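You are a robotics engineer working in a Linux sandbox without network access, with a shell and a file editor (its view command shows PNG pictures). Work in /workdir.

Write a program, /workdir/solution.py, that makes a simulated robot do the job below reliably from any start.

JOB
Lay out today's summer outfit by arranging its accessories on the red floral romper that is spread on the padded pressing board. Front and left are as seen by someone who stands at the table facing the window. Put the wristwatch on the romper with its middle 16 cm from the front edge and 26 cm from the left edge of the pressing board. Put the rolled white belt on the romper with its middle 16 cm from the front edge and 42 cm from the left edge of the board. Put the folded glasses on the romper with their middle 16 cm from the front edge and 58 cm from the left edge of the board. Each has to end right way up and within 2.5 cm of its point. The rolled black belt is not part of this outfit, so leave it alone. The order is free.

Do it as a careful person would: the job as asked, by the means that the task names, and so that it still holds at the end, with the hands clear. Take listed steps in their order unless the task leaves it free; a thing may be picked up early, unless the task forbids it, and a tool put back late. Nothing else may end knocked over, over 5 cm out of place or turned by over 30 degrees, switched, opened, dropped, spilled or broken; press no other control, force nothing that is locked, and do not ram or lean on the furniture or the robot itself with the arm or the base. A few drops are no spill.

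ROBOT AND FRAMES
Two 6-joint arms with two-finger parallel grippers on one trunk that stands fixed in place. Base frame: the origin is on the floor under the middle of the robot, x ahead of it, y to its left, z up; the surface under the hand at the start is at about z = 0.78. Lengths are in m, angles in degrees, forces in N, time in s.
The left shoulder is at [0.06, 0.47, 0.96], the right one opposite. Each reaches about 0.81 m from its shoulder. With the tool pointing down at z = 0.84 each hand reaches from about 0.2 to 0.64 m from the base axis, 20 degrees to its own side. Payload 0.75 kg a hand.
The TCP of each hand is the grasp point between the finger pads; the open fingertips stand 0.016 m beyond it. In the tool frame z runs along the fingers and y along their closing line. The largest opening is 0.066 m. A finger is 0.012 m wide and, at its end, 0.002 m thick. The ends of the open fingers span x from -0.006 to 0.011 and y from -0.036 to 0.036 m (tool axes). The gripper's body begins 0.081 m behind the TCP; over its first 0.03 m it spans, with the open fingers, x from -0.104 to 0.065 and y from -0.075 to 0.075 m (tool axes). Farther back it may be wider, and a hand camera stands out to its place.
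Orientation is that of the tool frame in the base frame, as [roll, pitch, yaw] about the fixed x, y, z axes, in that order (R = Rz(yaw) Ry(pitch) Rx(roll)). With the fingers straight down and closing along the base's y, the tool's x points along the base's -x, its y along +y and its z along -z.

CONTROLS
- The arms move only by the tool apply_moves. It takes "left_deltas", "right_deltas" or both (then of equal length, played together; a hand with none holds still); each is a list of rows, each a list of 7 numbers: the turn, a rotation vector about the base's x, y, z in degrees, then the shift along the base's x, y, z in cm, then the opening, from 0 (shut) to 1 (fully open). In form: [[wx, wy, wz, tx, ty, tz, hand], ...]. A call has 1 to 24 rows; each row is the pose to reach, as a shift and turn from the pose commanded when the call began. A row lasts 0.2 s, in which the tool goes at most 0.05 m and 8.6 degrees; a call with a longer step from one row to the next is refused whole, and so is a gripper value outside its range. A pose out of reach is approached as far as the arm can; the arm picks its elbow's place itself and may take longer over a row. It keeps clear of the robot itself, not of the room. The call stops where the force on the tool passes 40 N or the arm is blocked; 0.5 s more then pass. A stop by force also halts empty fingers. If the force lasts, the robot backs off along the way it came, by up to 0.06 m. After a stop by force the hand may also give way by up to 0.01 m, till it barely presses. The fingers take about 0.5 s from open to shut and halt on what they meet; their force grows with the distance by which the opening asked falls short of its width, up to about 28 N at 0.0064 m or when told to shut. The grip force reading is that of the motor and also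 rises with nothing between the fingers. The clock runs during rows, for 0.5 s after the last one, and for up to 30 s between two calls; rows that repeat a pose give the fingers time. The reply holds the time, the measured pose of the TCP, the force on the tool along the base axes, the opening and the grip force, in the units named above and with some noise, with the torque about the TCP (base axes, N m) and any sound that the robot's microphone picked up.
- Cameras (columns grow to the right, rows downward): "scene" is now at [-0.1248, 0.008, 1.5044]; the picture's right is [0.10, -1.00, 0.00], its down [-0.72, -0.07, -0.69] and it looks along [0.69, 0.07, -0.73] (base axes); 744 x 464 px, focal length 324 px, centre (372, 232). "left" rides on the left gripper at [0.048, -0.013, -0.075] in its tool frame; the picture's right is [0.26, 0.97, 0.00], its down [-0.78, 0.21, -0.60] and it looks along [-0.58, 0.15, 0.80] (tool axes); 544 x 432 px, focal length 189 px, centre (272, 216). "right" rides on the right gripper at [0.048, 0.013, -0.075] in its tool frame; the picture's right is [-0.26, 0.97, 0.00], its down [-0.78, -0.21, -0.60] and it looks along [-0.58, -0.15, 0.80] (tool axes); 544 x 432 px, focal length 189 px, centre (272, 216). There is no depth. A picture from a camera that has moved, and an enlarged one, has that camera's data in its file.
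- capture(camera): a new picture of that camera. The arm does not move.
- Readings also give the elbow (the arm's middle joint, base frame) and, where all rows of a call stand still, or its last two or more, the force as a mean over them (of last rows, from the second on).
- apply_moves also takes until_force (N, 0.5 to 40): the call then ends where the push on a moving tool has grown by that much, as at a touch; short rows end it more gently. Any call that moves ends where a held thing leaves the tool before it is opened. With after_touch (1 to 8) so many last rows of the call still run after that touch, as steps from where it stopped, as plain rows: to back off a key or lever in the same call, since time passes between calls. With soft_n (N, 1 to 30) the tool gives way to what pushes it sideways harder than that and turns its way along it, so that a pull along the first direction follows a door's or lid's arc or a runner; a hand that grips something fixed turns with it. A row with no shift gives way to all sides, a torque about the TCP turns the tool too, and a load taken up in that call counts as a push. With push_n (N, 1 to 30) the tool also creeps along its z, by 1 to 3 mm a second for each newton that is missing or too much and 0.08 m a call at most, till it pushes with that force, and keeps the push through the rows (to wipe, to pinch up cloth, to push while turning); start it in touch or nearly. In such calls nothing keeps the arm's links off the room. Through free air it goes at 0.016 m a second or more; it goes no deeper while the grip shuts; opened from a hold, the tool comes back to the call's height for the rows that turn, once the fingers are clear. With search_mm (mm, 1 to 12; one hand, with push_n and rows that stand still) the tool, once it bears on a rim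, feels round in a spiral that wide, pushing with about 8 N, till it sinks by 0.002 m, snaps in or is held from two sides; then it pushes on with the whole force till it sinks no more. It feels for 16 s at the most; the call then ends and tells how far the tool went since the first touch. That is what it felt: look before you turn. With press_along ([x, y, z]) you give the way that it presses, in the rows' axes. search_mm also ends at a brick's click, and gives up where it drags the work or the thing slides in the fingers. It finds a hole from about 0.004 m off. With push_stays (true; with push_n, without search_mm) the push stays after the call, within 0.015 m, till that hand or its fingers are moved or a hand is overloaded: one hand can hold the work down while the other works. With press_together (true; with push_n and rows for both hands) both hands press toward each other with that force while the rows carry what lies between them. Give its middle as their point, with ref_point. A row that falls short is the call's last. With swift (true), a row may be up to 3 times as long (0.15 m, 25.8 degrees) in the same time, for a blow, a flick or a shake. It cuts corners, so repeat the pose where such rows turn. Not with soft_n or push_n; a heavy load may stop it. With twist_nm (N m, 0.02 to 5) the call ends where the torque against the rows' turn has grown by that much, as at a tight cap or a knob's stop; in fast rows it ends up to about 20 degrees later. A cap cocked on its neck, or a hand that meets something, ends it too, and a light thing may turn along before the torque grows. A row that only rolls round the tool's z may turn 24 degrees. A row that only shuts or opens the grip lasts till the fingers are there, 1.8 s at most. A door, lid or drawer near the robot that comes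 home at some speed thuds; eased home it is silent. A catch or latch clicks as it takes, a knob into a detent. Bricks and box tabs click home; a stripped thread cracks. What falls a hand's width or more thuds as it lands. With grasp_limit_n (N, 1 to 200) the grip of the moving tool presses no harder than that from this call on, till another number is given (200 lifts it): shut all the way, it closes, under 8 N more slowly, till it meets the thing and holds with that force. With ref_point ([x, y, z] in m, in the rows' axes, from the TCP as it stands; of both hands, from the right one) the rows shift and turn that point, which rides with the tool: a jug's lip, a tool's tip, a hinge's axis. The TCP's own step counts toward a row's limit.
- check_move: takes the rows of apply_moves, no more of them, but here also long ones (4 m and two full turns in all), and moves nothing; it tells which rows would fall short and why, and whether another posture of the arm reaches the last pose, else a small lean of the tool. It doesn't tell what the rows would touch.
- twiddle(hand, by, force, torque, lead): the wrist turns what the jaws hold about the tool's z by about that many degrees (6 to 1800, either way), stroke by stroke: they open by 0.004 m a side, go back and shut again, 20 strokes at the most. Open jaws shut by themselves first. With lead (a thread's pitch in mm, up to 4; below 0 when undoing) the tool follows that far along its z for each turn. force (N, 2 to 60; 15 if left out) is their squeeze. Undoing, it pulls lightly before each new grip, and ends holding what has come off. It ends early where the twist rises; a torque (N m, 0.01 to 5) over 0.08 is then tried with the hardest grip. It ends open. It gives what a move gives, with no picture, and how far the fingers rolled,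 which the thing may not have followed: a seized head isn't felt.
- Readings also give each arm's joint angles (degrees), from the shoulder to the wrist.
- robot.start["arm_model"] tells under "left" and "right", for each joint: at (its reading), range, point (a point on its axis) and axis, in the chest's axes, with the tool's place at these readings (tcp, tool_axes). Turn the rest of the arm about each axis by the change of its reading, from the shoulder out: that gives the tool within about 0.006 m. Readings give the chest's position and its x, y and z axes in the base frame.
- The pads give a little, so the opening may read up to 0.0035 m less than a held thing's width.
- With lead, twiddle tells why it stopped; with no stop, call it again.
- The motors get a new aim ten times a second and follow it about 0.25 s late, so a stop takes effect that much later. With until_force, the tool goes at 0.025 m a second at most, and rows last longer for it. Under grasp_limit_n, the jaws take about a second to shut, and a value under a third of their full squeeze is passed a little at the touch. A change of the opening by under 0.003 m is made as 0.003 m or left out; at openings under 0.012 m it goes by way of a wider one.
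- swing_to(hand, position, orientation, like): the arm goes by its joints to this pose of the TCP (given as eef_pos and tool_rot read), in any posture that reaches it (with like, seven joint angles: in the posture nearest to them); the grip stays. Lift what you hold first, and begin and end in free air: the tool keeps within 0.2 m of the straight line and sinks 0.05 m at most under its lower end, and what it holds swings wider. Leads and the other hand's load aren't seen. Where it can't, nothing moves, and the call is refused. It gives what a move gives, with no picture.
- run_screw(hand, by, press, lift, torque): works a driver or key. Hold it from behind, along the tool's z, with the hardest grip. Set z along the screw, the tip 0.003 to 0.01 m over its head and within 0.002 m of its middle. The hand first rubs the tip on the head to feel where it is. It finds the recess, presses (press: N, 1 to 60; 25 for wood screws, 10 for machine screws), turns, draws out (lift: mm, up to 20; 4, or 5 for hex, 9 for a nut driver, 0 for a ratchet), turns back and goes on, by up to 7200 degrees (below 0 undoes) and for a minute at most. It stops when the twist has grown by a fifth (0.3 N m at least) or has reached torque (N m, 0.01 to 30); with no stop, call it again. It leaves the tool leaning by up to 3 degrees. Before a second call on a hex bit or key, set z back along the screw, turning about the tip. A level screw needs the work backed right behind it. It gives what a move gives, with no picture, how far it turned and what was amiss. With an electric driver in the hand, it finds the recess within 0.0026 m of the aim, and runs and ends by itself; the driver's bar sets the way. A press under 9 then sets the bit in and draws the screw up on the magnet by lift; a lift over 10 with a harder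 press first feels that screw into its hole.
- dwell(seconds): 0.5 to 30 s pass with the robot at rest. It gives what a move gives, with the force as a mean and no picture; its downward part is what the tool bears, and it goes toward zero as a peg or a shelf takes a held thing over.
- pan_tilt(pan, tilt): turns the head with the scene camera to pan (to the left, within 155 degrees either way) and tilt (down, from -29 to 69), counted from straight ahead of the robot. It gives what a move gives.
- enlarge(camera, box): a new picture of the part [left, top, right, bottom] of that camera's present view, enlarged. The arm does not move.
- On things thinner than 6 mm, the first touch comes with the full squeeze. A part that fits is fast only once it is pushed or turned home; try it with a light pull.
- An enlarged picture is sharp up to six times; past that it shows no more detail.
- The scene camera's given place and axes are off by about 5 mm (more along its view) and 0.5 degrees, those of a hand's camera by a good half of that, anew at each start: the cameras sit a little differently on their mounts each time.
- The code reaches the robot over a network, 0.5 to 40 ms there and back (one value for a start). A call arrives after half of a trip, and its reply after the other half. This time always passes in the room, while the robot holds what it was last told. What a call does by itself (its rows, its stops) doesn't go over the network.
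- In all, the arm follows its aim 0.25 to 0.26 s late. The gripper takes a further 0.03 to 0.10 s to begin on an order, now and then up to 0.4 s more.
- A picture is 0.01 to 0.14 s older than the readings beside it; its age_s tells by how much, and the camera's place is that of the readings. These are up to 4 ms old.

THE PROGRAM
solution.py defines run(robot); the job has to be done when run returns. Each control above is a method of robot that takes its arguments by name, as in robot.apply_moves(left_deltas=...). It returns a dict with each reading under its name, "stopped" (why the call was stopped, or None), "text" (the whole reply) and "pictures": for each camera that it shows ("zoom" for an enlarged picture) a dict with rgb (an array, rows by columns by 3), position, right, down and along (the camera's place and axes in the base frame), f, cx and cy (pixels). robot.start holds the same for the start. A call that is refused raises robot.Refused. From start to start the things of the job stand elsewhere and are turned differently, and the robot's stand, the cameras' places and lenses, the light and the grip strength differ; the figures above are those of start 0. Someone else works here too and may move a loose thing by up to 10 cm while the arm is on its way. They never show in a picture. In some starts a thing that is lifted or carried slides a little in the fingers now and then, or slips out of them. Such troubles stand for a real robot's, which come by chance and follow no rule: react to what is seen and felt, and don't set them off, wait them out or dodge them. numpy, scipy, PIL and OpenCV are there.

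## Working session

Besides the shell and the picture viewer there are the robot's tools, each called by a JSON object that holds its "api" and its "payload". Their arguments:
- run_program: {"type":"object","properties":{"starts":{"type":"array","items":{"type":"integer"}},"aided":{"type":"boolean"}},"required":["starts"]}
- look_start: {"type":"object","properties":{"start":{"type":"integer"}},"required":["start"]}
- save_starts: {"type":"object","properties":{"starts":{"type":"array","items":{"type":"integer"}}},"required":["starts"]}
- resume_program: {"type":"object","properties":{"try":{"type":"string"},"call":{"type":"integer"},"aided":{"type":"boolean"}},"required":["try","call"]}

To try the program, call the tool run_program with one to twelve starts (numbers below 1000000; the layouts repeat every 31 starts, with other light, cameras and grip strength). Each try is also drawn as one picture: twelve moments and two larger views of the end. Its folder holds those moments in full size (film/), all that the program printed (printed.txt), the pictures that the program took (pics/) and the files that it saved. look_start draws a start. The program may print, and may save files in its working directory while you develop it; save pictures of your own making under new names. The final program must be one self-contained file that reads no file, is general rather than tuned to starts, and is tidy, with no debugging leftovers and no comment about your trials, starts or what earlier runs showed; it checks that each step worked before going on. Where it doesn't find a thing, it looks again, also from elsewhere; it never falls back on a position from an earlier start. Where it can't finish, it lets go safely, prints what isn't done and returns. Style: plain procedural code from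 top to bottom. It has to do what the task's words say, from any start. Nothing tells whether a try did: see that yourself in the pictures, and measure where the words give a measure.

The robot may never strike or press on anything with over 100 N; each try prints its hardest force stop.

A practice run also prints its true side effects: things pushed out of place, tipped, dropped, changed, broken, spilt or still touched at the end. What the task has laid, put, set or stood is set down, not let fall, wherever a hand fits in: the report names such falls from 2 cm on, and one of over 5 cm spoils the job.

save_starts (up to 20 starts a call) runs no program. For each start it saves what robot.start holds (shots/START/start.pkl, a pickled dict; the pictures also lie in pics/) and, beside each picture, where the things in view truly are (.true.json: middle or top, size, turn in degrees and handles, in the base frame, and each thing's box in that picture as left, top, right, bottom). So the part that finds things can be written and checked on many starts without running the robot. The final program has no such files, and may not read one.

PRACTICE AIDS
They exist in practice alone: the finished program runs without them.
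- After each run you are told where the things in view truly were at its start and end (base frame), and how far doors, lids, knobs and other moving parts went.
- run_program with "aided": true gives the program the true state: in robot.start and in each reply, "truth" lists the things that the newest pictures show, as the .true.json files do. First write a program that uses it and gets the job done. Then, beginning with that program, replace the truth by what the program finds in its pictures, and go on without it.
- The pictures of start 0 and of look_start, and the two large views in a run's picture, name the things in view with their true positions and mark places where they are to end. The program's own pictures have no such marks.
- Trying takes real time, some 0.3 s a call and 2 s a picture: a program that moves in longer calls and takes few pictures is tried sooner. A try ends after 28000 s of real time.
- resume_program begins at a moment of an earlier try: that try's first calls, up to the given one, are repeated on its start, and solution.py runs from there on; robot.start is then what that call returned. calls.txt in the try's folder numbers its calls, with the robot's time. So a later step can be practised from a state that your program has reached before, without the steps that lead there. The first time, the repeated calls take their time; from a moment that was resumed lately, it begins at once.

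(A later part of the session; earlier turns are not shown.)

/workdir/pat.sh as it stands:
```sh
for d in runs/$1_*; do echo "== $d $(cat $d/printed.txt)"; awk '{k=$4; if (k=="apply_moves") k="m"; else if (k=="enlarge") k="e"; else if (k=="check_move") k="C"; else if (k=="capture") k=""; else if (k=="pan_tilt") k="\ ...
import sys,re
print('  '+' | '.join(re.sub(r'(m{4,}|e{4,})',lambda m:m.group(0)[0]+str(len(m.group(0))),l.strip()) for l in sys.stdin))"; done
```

View /workdir/runs/022_start2007/film.png

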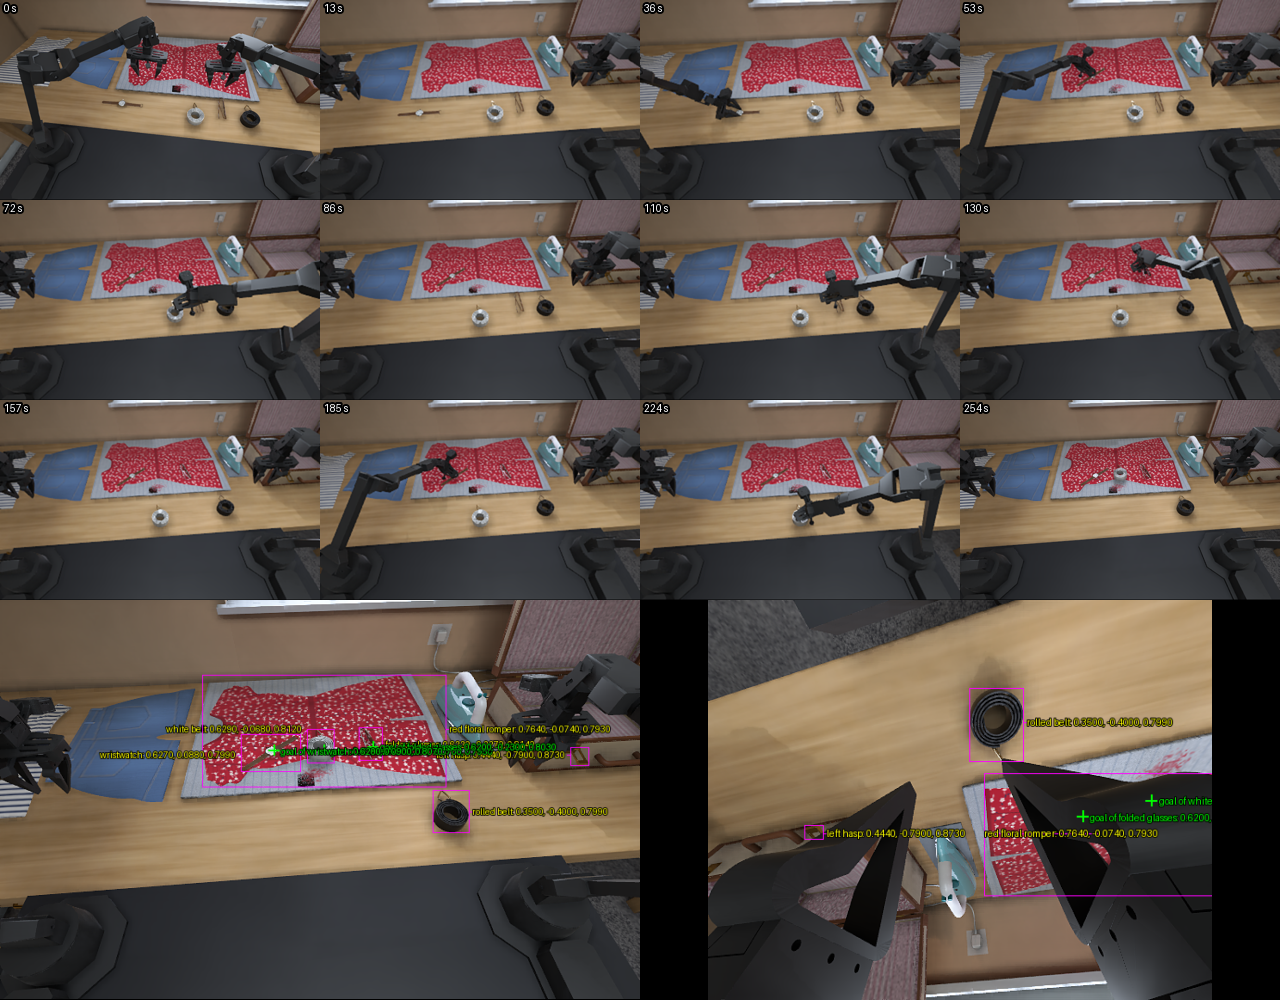

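View /workdir/runs/022_start2016/film.png

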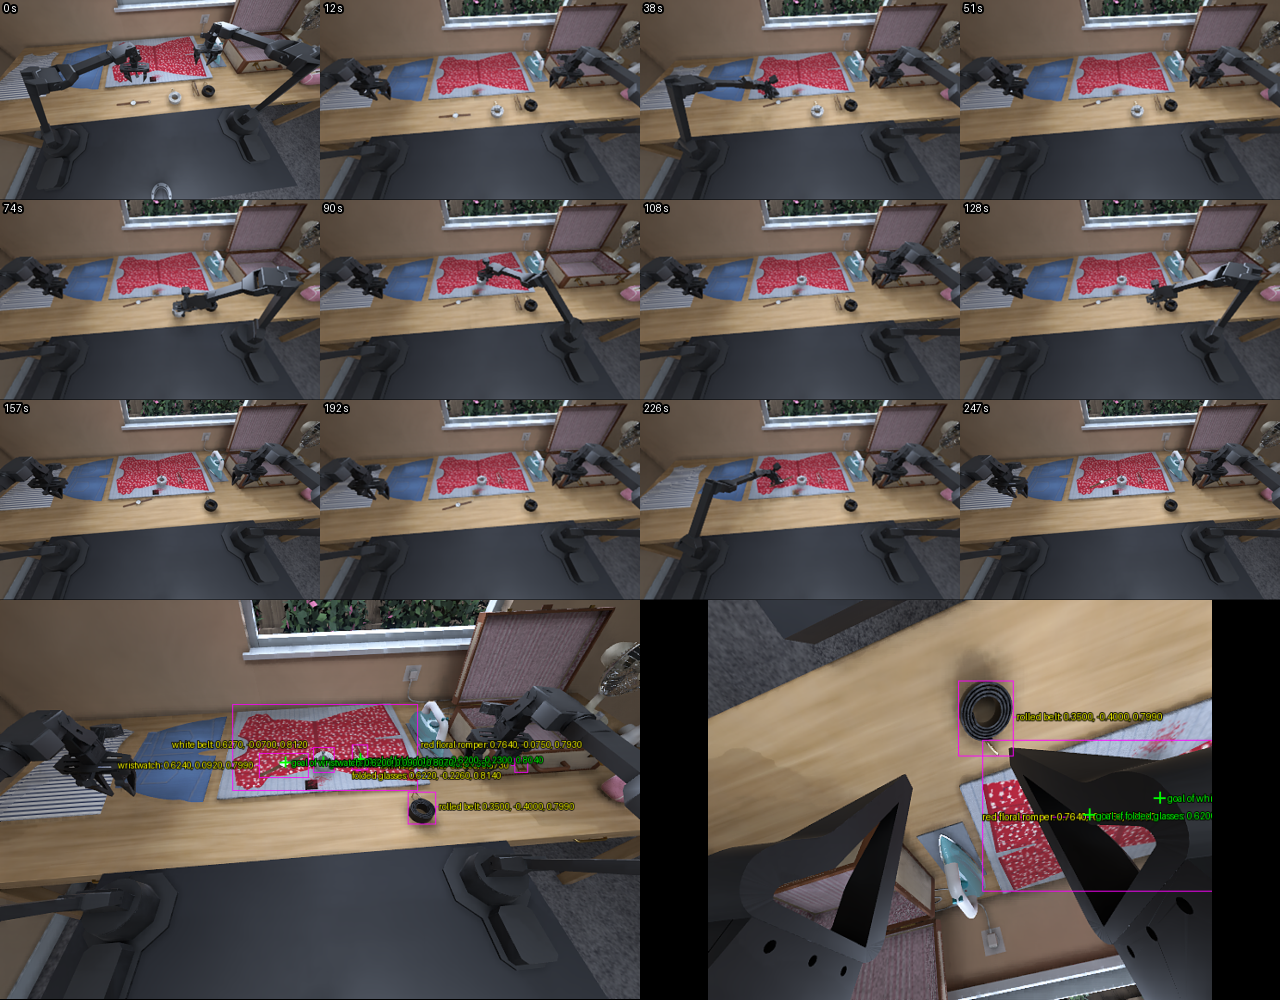

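{"api": "run_program", "payload": {"starts": [2017,2018,2019,2020,2021,2022,2023,2024,2025,2026,2027,2028]}}

```text
start 2017: the program ran to its end; ended at 203 s after 176 calls; force stops 1, the hardest at 40 N; side effects: none; picture: runs/023_start2017/film.png
truly, at the start (base frame, m): white belt middle [0.352, -0.151, 0.799], turned 0.0 degrees; red floral romper middle [0.765, -0.074, 0.793], its own corners [[0.477, -0.44, 0.793], [1.052, -0.439, 0.793], [1.005, 0.283, 0.793], [0.526, 0.283, 0.793]], 100% lying open; folded glasses middle [0.357, -0.242, 0.801], turned 0.0 degrees; wristwatch middle [0.365, 0.278, 0.785], turned 90.0 degrees; rolled belt middle [0.35, -0.4, 0.799], turned 0.0 degrees
truly, at the end (base frame, m): white belt middle [0.627, -0.073, 0.812], turned 8.0 degrees; red floral romper middle [0.765, -0.074, 0.793], its own corners [[0.477, -0.439, 0.793], [1.052, -0.439, 0.793], [1.004, 0.282, 0.793], [0.525, 0.282, 0.793]], 100% lying open; folded glasses middle [0.625, -0.228, 0.814], turned 16.0 degrees; wristwatch middle [0.625, 0.096, 0.799], turned 135.0 degrees; rolled belt middle [0.35, -0.4, 0.799], turned 0.0 degrees; left hasp middle [0.444, -0.79, 0.873], turned to 100.0 degrees (shut 0.0, open 100.0)
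truly, parts that move: left hasp turns from 0 (shut) to 100 (open) degrees: 100 at the start, 100 to 100 on the way, 100 at the end; left table drawer slides from 0 (shut) to 340 (open) mm: 0 at the start, 0 to 0 on the way, 0 at the end; iron heat dial turns from 0 (shut) to 270 (open) degrees: 0 at the start, 0 to 0 on the way, 0 at the end

start 2018: the program ran to its end; ended at 219 s after 196 calls; force stops 0; side effects: none; picture: runs/023_start2018/film.png
truly, at the start (base frame, m): white belt middle [0.329, -0.135, 0.799], turned 0.0 degrees; red floral romper middle [0.765, -0.074, 0.793], its own corners [[0.477, -0.44, 0.793], [1.052, -0.439, 0.793], [1.005, 0.283, 0.793], [0.526, 0.283, 0.793]], 100% lying open; folded glasses middle [0.352, -0.318, 0.801], turned 0.0 degrees; wristwatch middle [0.327, 0.14, 0.785], turned 90.0 degrees; rolled belt middle [0.35, -0.4, 0.799], turned 0.0 degrees; iron heat dial middle [0.745, -0.585, 0.865], turned to 0.0 degrees (shut 0.0, open 270.0); iron middle [0.73, -0.585, 0.862], turned 0.0 degrees; silicone iron rest middle [0.73, -0.585, 0.783], turned 0.0 degrees
truly, at the end (base frame, m): white belt middle [0.623, -0.076, 0.812], turned 12.0 degrees; red floral romper middle [0.763, -0.075, 0.793], its own corners [[0.477, -0.439, 0.793], [1.052, -0.439, 0.793], [1.0, 0.282, 0.793], [0.522, 0.278, 0.793]], 100% lying open; folded glasses middle [0.619, -0.232, 0.814], turned 34.0 degrees; wristwatch middle [0.626, 0.085, 0.799], turned 131.0 degrees; rolled belt middle [0.35, -0.4, 0.799], turned 0.0 degrees; left hasp middle [0.444, -0.79, 0.873], turned to 100.0 degrees (shut 0.0, open 100.0)
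truly, parts that move: iron heat dial turns from 0 (shut) to 270 (open) degrees: 0 at the start, 0 to 0 on the way, 0 at the end; left hasp turns from 0 (shut) to 100 (open) degrees: 100 at the start, 100 to 100 on the way, 100 at the end; left table drawer slides from 0 (shut) to 340 (open) mm: 0 at the start, 0 to 0 on the way, 0 at the end

start 2019: the program ran to its end; ended at 180 s after 161 calls; force stops 1, the hardest at 40 N; side effects: none; picture: runs/023_start2019/film.png
truly, at the start (base frame, m): white belt middle [0.3, -0.131, 0.799], turned 0.0 degrees; red floral romper middle [0.765, -0.074, 0.793], its own corners [[0.477, -0.44, 0.793], [1.052, -0.439, 0.793], [1.005, 0.283, 0.793], [0.526, 0.283, 0.793]], 100% lying open; folded glasses middle [0.374, -0.288, 0.801], turned 0.0 degrees; wristwatch middle [0.324, 0.127, 0.785], turned 90.0 degrees; rolled belt middle [0.35, -0.4, 0.799], turned 0.0 degrees
truly, at the end (base frame, m): white belt middle [0.621, -0.068, 0.812], turned 2.0 degrees; red floral romper middle [0.765, -0.073, 0.793], its own corners [[0.476, -0.435, 0.793], [1.051, -0.439, 0.793], [1.005, 0.283, 0.793], [0.526, 0.283, 0.793]], 100% lying open; folded glasses middle [0.621, -0.226, 0.814], turned 9.0 degrees; wristwatch middle [0.62, 0.094, 0.799], turned 134.0 degrees; rolled belt middle [0.35, -0.4, 0.799], turned 0.0 degrees; left hasp middle [0.444, -0.79, 0.873], turned to 100.0 degrees (shut 0.0, open 100.0)
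truly, parts that move: left hasp turns from 0 (shut) to 100 (open) degrees: 100 at the start, 100 to 100 on the way, 100 at the end; left table drawer slides from 0 (shut) to 340 (open) mm: 0 at the start, 0 to 0 on the way, 0 at the end; iron heat dial turns from 0 (shut) to 270 (open) degrees: 0 at the start, 0 to 0 on the way, 0 at the end

start 2020: the program ran to its end; ended at 173 s after 157 calls; force stops 0; side effects: none; picture: runs/023_start2020/film.png
truly, at the start (base frame, m): white belt middle [0.369, -0.204, 0.799], turned 0.0 degrees; red floral romper middle [0.765, -0.074, 0.793], its own corners [[0.477, -0.44, 0.793], [1.052, -0.439, 0.793], [1.005, 0.283, 0.793], [0.526, 0.283, 0.793]], 100% lying open; folded glasses middle [0.355, -0.315, 0.801], turned 0.0 degrees; wristwatch middle [0.363, 0.159, 0.785], turned 90.0 degrees; rolled belt middle [0.35, -0.4, 0.799], turned 0.0 degrees; iron heat dial middle [0.745, -0.585, 0.865], turned to 0.0 degrees (shut 0.0, open 270.0)
truly, at the end (base frame, m): white belt middle [0.62, -0.072, 0.812], turned 13.0 degrees; red floral romper middle [0.765, -0.074, 0.793], its own corners [[0.476, -0.436, 0.793], [1.052, -0.44, 0.793], [1.005, 0.283, 0.793], [0.526, 0.283, 0.793]], 100% lying open; folded glasses middle [0.619, -0.228, 0.814], turned 20.0 degrees; wristwatch middle [0.624, 0.094, 0.799], turned 134.0 degrees; rolled belt middle [0.35, -0.4, 0.799], turned 0.0 degrees; left hasp middle [0.444, -0.79, 0.873], turned to 100.0 degrees (shut 0.0, open 100.0)
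truly, parts that move: iron heat dial turns from 0 (shut) to 270 (open) degrees: 0 at the start, 0 to 0 on the way, 0 at the end; left hasp turns from 0 (shut) to 100 (open) degrees: 100 at the start, 100 to 100 on the way, 100 at the end; left table drawer slides from 0 (shut) to 340 (open) mm: 0 at the start, 0 to 0 on the way, 0 at the end

start 2021: the program ran to its end; ended at 243 s after 205 calls; force stops 0; side effects: none; picture: runs/023_start2021/film.png
truly, at the start (base frame, m): white belt middle [0.311, -0.137, 0.799], turned 0.0 degrees; red floral romper middle [0.765, -0.074, 0.793], its own corners [[0.477, -0.44, 0.793], [1.052, -0.439, 0.793], [1.005, 0.283, 0.793], [0.526, 0.283, 0.793]], 100% lying open; folded glasses middle [0.35, -0.252, 0.801], turned 0.0 degrees; wristwatch middle [0.426, 0.118, 0.785], turned 90.0 degrees; rolled belt middle [0.35, -0.4, 0.799], turned 0.0 degrees
truly, at the end (base frame, m): white belt middle [0.622, -0.064, 0.812], turned -16.0 degrees; red floral romper middle [0.765, -0.074, 0.793], its own corners [[0.477, -0.438, 0.793], [1.052, -0.44, 0.793], [1.005, 0.283, 0.793], [0.526, 0.283, 0.793]], 100% lying open; folded glasses middle [0.619, -0.225, 0.814], turned 8.0 degrees; wristwatch middle [0.625, 0.091, 0.799], turned 134.0 degrees; rolled belt middle [0.35, -0.4, 0.799], turned 0.0 degrees; left hasp middle [0.444, -0.79, 0.873], turned to 100.0 degrees (shut 0.0, open 100.0)
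truly, parts that move: left hasp turns from 0 (shut) to 100 (open) degrees: 100 at the start, 100 to 100 on the way, 100 at the end; left table drawer slides from 0 (shut) to 340 (open) mm: 0 at the start, 0 to 0 on the way, 0 at the end; iron heat dial turns from 0 (shut) to 270 (open) degrees: 0 at the start, 0 to 0 on the way, 0 at the end

start 2022: the program ran to its end; ended at 238 s after 205 calls; force stops 0; side effects: none; picture: runs/023_start2022/film.png
truly, at the start (base frame, m): white belt middle [0.355, -0.14, 0.799], turned 0.0 degrees; red floral romper middle [0.765, -0.124, 0.793], its own corners [[0.477, -0.49, 0.793], [1.052, -0.489, 0.793], [1.005, 0.233, 0.793], [0.526, 0.233, 0.793]], 100% lying open; folded glasses middle [0.297, -0.321, 0.801], turned 0.0 degrees; wristwatch middle [0.375, 0.199, 0.785], turned 90.0 degrees; rolled belt middle [0.35, -0.45, 0.799], turned 0.0 degrees
truly, at the end (base frame, m): white belt middle [0.63, -0.118, 0.812], turned 8.0 degrees; red floral romper middle [0.765, -0.124, 0.793], its own corners [[0.475, -0.485, 0.793], [1.052, -0.489, 0.793], [1.004, 0.232, 0.793], [0.526, 0.233, 0.793]], 100% lying open; folded glasses middle [0.627, -0.278, 0.813], turned 3.0 degrees; wristwatch middle [0.621, 0.047, 0.799], turned 130.0 degrees; rolled belt middle [0.35, -0.45, 0.799], turned 0.0 degrees; left hasp middle [0.444, -0.84, 0.873], turned to 100.0 degrees (shut 0.0, open 100.0)
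truly, parts that move: left table drawer slides from 0 (shut) to 340 (open) mm: 0 at the start, 0 to 0 on the way, 0 at the end; left hasp turns from 0 (shut) to 100 (open) degrees: 100 at the start, 100 to 100 on the way, 100 at the end; iron heat dial turns from 0 (shut) to 270 (open) degrees: 0 at the start, 0 to 0 on the way, 0 at the end

start 2023: the program ran to its end; ended at 203 s after 182 calls; force stops 0; side effects: none; picture: runs/023_start2023/film.png
truly, at the start (base frame, m): white belt middle [0.353, -0.171, 0.799], turned 0.0 degrees; red floral romper middle [0.765, -0.074, 0.793], its own corners [[0.477, -0.44, 0.793], [1.052, -0.439, 0.793], [1.005, 0.283, 0.793], [0.526, 0.283, 0.793]], 100% lying open; folded glasses middle [0.314, -0.283, 0.801], turned 0.0 degrees; wristwatch middle [0.339, 0.205, 0.785], turned 90.0 degrees; rolled belt middle [0.35, -0.4, 0.799], turned 0.0 degrees; padded pressing board middle [0.765, -0.07, 0.786], turned 0.0 degrees
truly, at the end (base frame, m): white belt middle [0.619, -0.075, 0.812], turned 13.0 degrees; red floral romper middle [0.764, -0.075, 0.793], its own corners [[0.477, -0.439, 0.793], [1.052, -0.439, 0.793], [1.003, 0.282, 0.793], [0.525, 0.281, 0.793]], 100% lying open; folded glasses middle [0.619, -0.231, 0.814], turned 11.0 degrees; wristwatch middle [0.629, 0.086, 0.799], turned 122.0 degrees; rolled belt middle [0.35, -0.4, 0.799], turned 0.0 degrees; left hasp middle [0.444, -0.79, 0.873], turned to 100.0 degrees (shut 0.0, open 100.0)
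truly, parts that move: left hasp turns from 0 (shut) to 100 (open) degrees: 100 at the start, 100 to 100 on the way, 100 at the end; left table drawer slides from 0 (shut) to 340 (open) mm: 0 at the start, 0 to 0 on the way, 0 at the end; iron heat dial turns from 0 (shut) to 270 (open) degrees: 0 at the start, 0 to 0 on the way, 0 at the end

start 2024: the program ran to its end; ended at 170 s after 147 calls; force stops 0; side effects: none; picture: runs/023_start2024/film.png
truly, at the start (base frame, m): white belt middle [0.302, -0.082, 0.799], turned 0.0 degrees; red floral romper middle [0.765, -0.074, 0.793], its own corners [[0.477, -0.44, 0.793], [1.052, -0.439, 0.793], [1.005, 0.283, 0.793], [0.526, 0.283, 0.793]], 100% lying open; folded glasses middle [0.36, -0.219, 0.801], turned 0.0 degrees; wristwatch middle [0.281, 0.151, 0.785], turned 90.0 degrees; rolled belt middle [0.35, -0.4, 0.799], turned 0.0 degrees
truly, at the end (base frame, m): white belt middle [0.63, -0.069, 0.812], turned -3.0 degrees; red floral romper middle [0.765, -0.073, 0.793], its own corners [[0.476, -0.435, 0.793], [1.052, -0.44, 0.793], [1.005, 0.283, 0.793], [0.526, 0.283, 0.793]], 100% lying open; folded glasses middle [0.632, -0.229, 0.814], turned 12.0 degrees; wristwatch middle [0.616, 0.096, 0.799], turned 130.0 degrees; rolled belt middle [0.35, -0.4, 0.799], turned 0.0 degrees; left hasp middle [0.444, -0.79, 0.873], turned to 100.0 degrees (shut 0.0, open 100.0)
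truly, parts that move: left hasp turns from 0 (shut) to 100 (open) degrees: 100 at the start, 100 to 100 on the way, 100 at the end; left table drawer slides from 0 (shut) to 340 (open) mm: 0 at the start, 0 to 0 on the way, 0 at the end; iron heat dial turns from 0 (shut) to 270 (open) degrees: 0 at the start, 0 to 0 on the way, 0 at the end

start 2025: the program ran to its end; ended at 198 s after 167 calls; force stops 0; side effects: none; picture: runs/023_start2025/film.png
truly, at the start (base frame, m): white belt middle [0.385, -0.044, 0.799], turned 0.0 degrees; red floral romper middle [0.765, -0.074, 0.793], its own corners [[0.477, -0.44, 0.793], [1.052, -0.439, 0.793], [1.005, 0.283, 0.793], [0.526, 0.283, 0.793]], 100% lying open; folded glasses middle [0.347, -0.32, 0.801], turned 0.0 degrees; wristwatch middle [0.394, 0.247, 0.785], turned 90.0 degrees; rolled belt middle [0.35, -0.4, 0.799], turned 0.0 degrees
truly, at the end (base frame, m): white belt middle [0.632, -0.067, 0.812], turned -6.0 degrees; red floral romper middle [0.765, -0.074, 0.793], its own corners [[0.477, -0.439, 0.793], [1.052, -0.439, 0.793], [1.005, 0.283, 0.793], [0.526, 0.281, 0.793]], 100% lying open; folded glasses middle [0.622, -0.228, 0.814], turned 78.0 degrees; wristwatch middle [0.623, 0.096, 0.799], turned 120.0 degrees; rolled belt middle [0.35, -0.4, 0.799], turned 0.0 degrees; left hasp middle [0.444, -0.79, 0.873], turned to 100.0 degrees (shut 0.0, open 100.0)
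truly, parts that move: left hasp turns from 0 (shut) to 100 (open) degrees: 100 at the start, 100 to 100 on the way, 100 at the end; left table drawer slides from 0 (shut) to 340 (open) mm: 0 at the start, 0 to 0 on the way, 0 at the end; iron heat dial turns from 0 (shut) to 270 (open) degrees: 0 at the start, 0 to 0 on the way, 0 at the end

start 2026: the program ran to its end; ended at 174 s after 162 calls; force stops 0; side effects: none; picture: runs/023_start2026/film.png
truly, at the start (base frame, m): white belt middle [0.325, -0.079, 0.799], turned 0.0 degrees; red floral romper middle [0.765, -0.074, 0.793], its own corners [[0.477, -0.44, 0.793], [1.052, -0.439, 0.793], [1.005, 0.283, 0.793], [0.526, 0.283, 0.793]], 100% lying open; folded glasses middle [0.375, -0.262, 0.801], turned 0.0 degrees; wristwatch middle [0.428, 0.256, 0.785], turned 90.0 degrees; rolled belt middle [0.35, -0.4, 0.799], turned 0.0 degrees
truly, at the end (base frame, m): white belt middle [0.619, -0.066, 0.812], turned -4.0 degrees; red floral romper middle [0.765, -0.073, 0.793], its own corners [[0.476, -0.437, 0.793], [1.05, -0.439, 0.793], [1.005, 0.283, 0.793], [0.526, 0.283, 0.793]], 100% lying open; folded glasses middle [0.624, -0.224, 0.814], turned 16.0 degrees; wristwatch middle [0.625, 0.101, 0.799], turned 135.0 degrees; rolled belt middle [0.35, -0.4, 0.799], turned 0.0 degrees; left hasp middle [0.444, -0.79, 0.873], turned to 100.0 degrees (shut 0.0, open 100.0)
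truly, parts that move: left hasp turns from 0 (shut) to 100 (open) degrees: 100 at the start, 100 to 100 on the way, 100 at the end; left table drawer slides from 0 (shut) to 340 (open) mm: 0 at the start, 0 to 0 on the way, 0 at the end; iron heat dial turns from 0 (shut) to 270 (open) degrees: 0 at the start, 0 to 0 on the way, 0 at the end

start 2027: the program ran to its end; ended at 223 s after 183 calls; force stops 0; side effects: none; picture: runs/023_start2027/film.png
truly, at the start (base frame, m): white belt middle [0.351, -0.118, 0.799], turned 0.0 degrees; red floral romper middle [0.765, -0.074, 0.793], its own corners [[0.477, -0.44, 0.793], [1.052, -0.439, 0.793], [1.005, 0.283, 0.793], [0.526, 0.283, 0.793]], 100% lying open; folded glasses middle [0.312, -0.232, 0.801], turned 0.0 degrees; wristwatch middle [0.324, 0.105, 0.785], turned 90.0 degrees; rolled belt middle [0.35, -0.4, 0.799], turned 0.0 degrees
truly, at the end (base frame, m): white belt middle [0.623, -0.068, 0.812], turned -4.0 degrees; red floral romper middle [0.765, -0.074, 0.793], its own corners [[0.477, -0.439, 0.793], [1.052, -0.439, 0.793], [1.005, 0.283, 0.793], [0.526, 0.283, 0.793]], 100% lying open; folded glasses middle [0.616, -0.229, 0.814], turned 19.0 degrees; wristwatch middle [0.625, 0.092, 0.799], turned 141.0 degrees; rolled belt middle [0.35, -0.4, 0.799], turned 0.0 degrees; left hasp middle [0.444, -0.79, 0.873], turned to 100.0 degrees (shut 0.0, open 100.0)
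truly, parts that move: left hasp turns from 0 (shut) to 100 (open) degrees: 100 at the start, 100 to 100 on the way, 100 at the end; left table drawer slides from 0 (shut) to 340 (open) mm: 0 at the start, 0 to 0 on the way, 0 at the end; iron heat dial turns from 0 (shut) to 270 (open) degrees: 0 at the start, 0 to 0 on the way, 0 at the end

start 2028: the program ran to its end; ended at 221 s after 197 calls; force stops 0; side effects: none; picture: runs/023_start2028/film.png
truly, at the start (base frame, m): white belt middle [0.322, -0.059, 0.799], turned 0.0 degrees; red floral romper middle [0.765, -0.074, 0.793], its own corners [[0.477, -0.44, 0.793], [1.052, -0.439, 0.793], [1.005, 0.283, 0.793], [0.526, 0.283, 0.793]], 100% lying open; folded glasses middle [0.299, -0.319, 0.801], turned 0.0 degrees; wristwatch middle [0.426, 0.17, 0.785], turned 90.0 degrees; rolled belt middle [0.35, -0.4, 0.799], turned 0.0 degrees
truly, at the end (base frame, m): white belt middle [0.628, -0.071, 0.812], turned -3.0 degrees; red floral romper middle [0.763, -0.075, 0.793], its own corners [[0.477, -0.439, 0.793], [1.053, -0.438, 0.793], [1.0, 0.281, 0.793], [0.522, 0.279, 0.793]], 100% lying open; folded glasses middle [0.617, -0.226, 0.814], turned 45.0 degrees; wristwatch middle [0.628, 0.084, 0.798], turned 116.0 degrees; rolled belt middle [0.35, -0.4, 0.799], turned 0.0 degrees; left hasp middle [0.444, -0.79, 0.873], turned to 100.0 degrees (shut 0.0, open 100.0)
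truly, parts that move: left hasp turns from 0 (shut) to 100 (open) degrees: 100 at the start, 100 to 100 on the way, 100 at the end; left table drawer slides from 0 (shut) to 340 (open) mm: 0 at the start, 0 to 0 on the way, 0 at the end; iron heat dial turns from 0 (shut) to 270 (open) degrees: 0 at the start, 0 to 0 on the way, 0 at the end
```

```bash
cd /workdir; md5sum solution.py final_v2.py runs/023_start2028/solution.py; python - <<'EOF'
import numpy as np
E = {2017:((.625,.096),(.627,-.073),(.625,-.228)),2018:((.626,.085),(.623,-.076),(.619,-.232)),2019:((.62,.094),(.621,-.068),(.621,-.226)),
2020:((.624,.094),(.62,-.072),(.619,-.228)),2021:((.625,.091),(.622,-.064),(.619,-.225)),2022:((.621,.047+.05),(.63,-.118+.05),(.627,-.278+.05)),
2023:((.629,.086),(.619,-.075),(.619,-.231)),2024:((.616,.096),(.63,-.069),(.632,-.229)),2025:((.623,.096),(.632,-.067),(.622,-.228)),
2026:((.625,.101),(.619,-.066),(.624,-.224)),2027:((.625,.092),(.623,-.068),(.616,-.229)),2028:((.628,.084),(.628,-.071),(.617,-.226))}
A=np.array(list(E.values()))
for x in (.625,.62):
    d=1000*np.linalg.norm(A-np.array([(x,.09),(x,-.07),(x,-.23)]),axis=2); print(x,'max mm watch/belt/glasses',d.max(0).round(1),'mean',d.mean().round(1))
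EOF
bash pat.sh 023 | cut -c1-220; grep -n "truth\|open(\|pickle\|imwrite\|DROP\|_LOG" solution.py; grep -n "^import\|^from\|print(" solution.py
```

```text
3cde496920f547d3c8f00bebe3820345  solution.py
3cde496920f547d3c8f00bebe3820345  final_v2.py
3cde496920f547d3c8f00bebe3820345  runs/023_start2028/solution.py
0.625 max mm watch/belt/glasses [11.   7.8  9.1] mean 5.8
0.62 max mm watch/belt/glasses [12.1 12.4 12. ] mean 6.3
== runs/023_start2017 
  e6Cmmememmmem6em23 | e4Cmmemmmemmmem7em6 | e4Cmmemem10em21 | e4Cmmemem6em21 | e4
== runs/023_start2018 
  e6Cmmemmem6em21 | e4Cmmemem5em22 | e4Cmmemmmem11em25 | e4Cmmemmemem7em27 | e4
== runs/023_start2019 
  e6Cmmemmemmem6em23 | e4Cmmemmmemmem7em26 | e4Cmmemmmem10em25 | e4
== runs/023_start2020 
  e6Cmmemmemmem7em26 | e4Cmmemem5em22 | e4Cmmemmmemmem12em23 | e4
== runs/023_start2021 
  e6Cmmemmmemmem6em22 | e4Cmmemmmemm | e7Cmmememmmemmmem12em22 | e4Cmmemmem5em6 | e4Cmmemmmemmmem8em19 | e4
== runs/023_start2022 
  e6Cmmemmmem6em23 | e4Cmmemmmemmem6em6 | e4Cmmemem10em25 | e4Cmmemem7em7 | e4Cmmemmem5em23 | e4
== runs/023_start2023 
  e6Cmmemmmemmemmmem6em8 | e7Cmmemem5em21 | e4Cmmemem10em24 | e4Cmmemmem6em23 | e4
== runs/023_start2024 
  e6Cmmemmemmem6em19 | e4Cmmemmmemem6em22 | e4Cmmemem11em22 | e4
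== runs/023_start2025 
  e6Cmmemmemm | e7Cmmemem6em24 | e4Cmmemem10em27 | e4Cmmemmmem5em22 | e4
== runs/023_start2026 
  e6Cmmemmmemem6em20 | e4Cmmemmemmmemmmem8em24 | e4Cmmemmmem11em25 | e4
== runs/023_start2027 
  e6Cmmemmem6em22 | e4Cmmemem5em6 | e4Cmmememm | e7Cmmemem5em24 | e4Cmmemem10em21 | e4
== runs/023_start2028 
  e6Cmmemmmemmem9em6 | e4Cmmememmmemmmem7em21 | e4Cmmemmmemem11em26 | e4Cmmemmemem7em24 | e4
6:import cv2
7:import numpy as np
8:from scipy.optimize import linprog
9:from scipy.spatial import cKDTree
10:from scipy.spatial.transform import Rotation
856:        print('Not done: the pressing board was not found.')
859:            print(f'Not done: {name} not found right way up.')
861:            print(f'Not done: {name} {100 * miss(board, name, things[name]):.1f} cm off the point.')
```

View /workdir/runs/023_start2025/film.png

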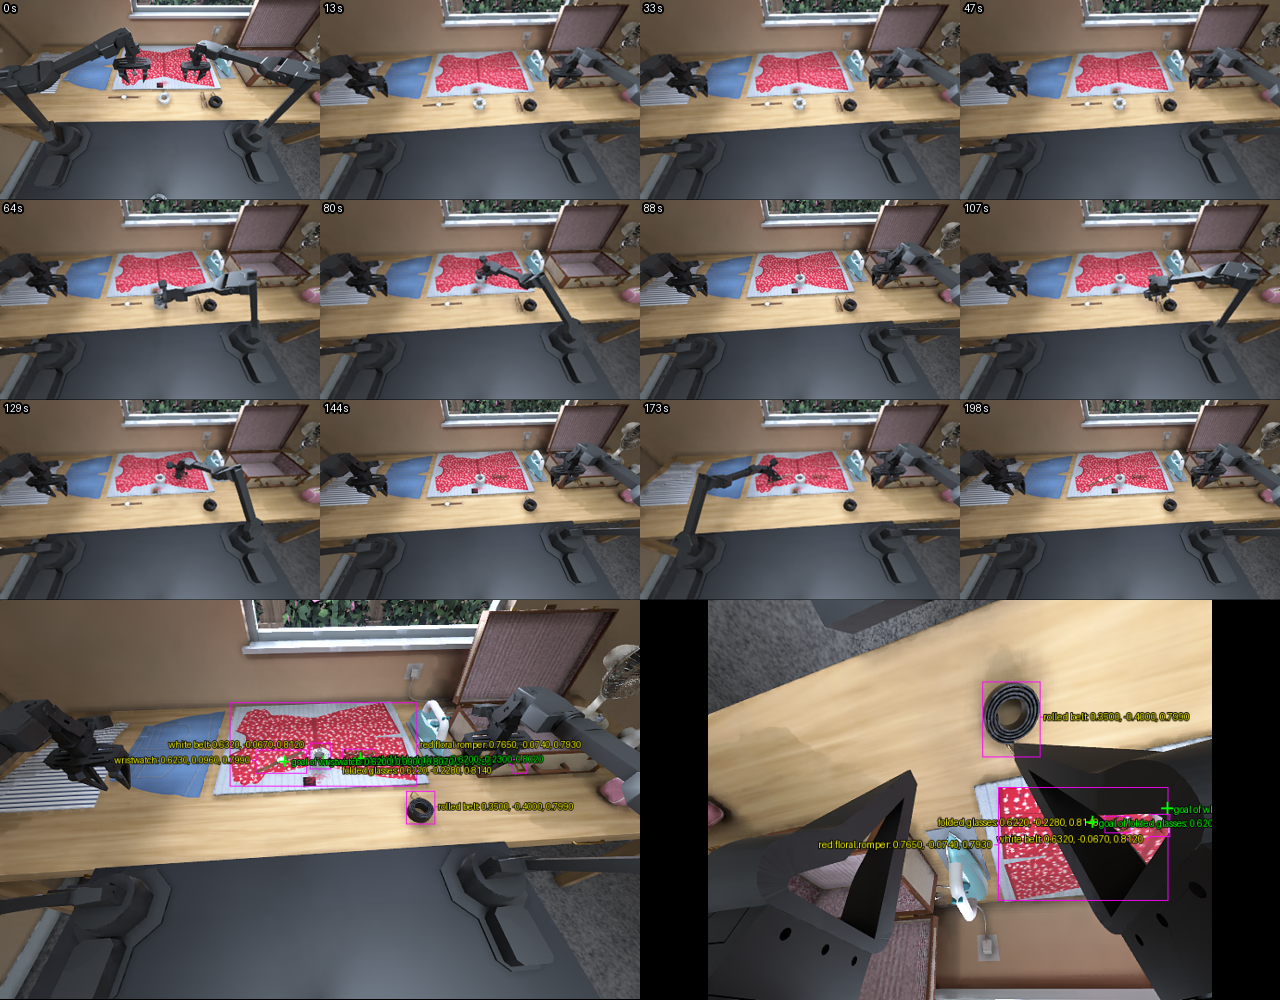

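```bash
cd /workdir && md5sum solution.py final_v2.py && python3 -m py_compile solution.py && echo compiled && grep -nE "truth|open\(|pickle|imwrite|\.save\(" solution.py; wc -l solution.py
```

```text
3cde496920f547d3c8f00bebe3820345  solution.py
3cde496920f547d3c8f00bebe3820345  final_v2.py
compiled
861 solution.py
```

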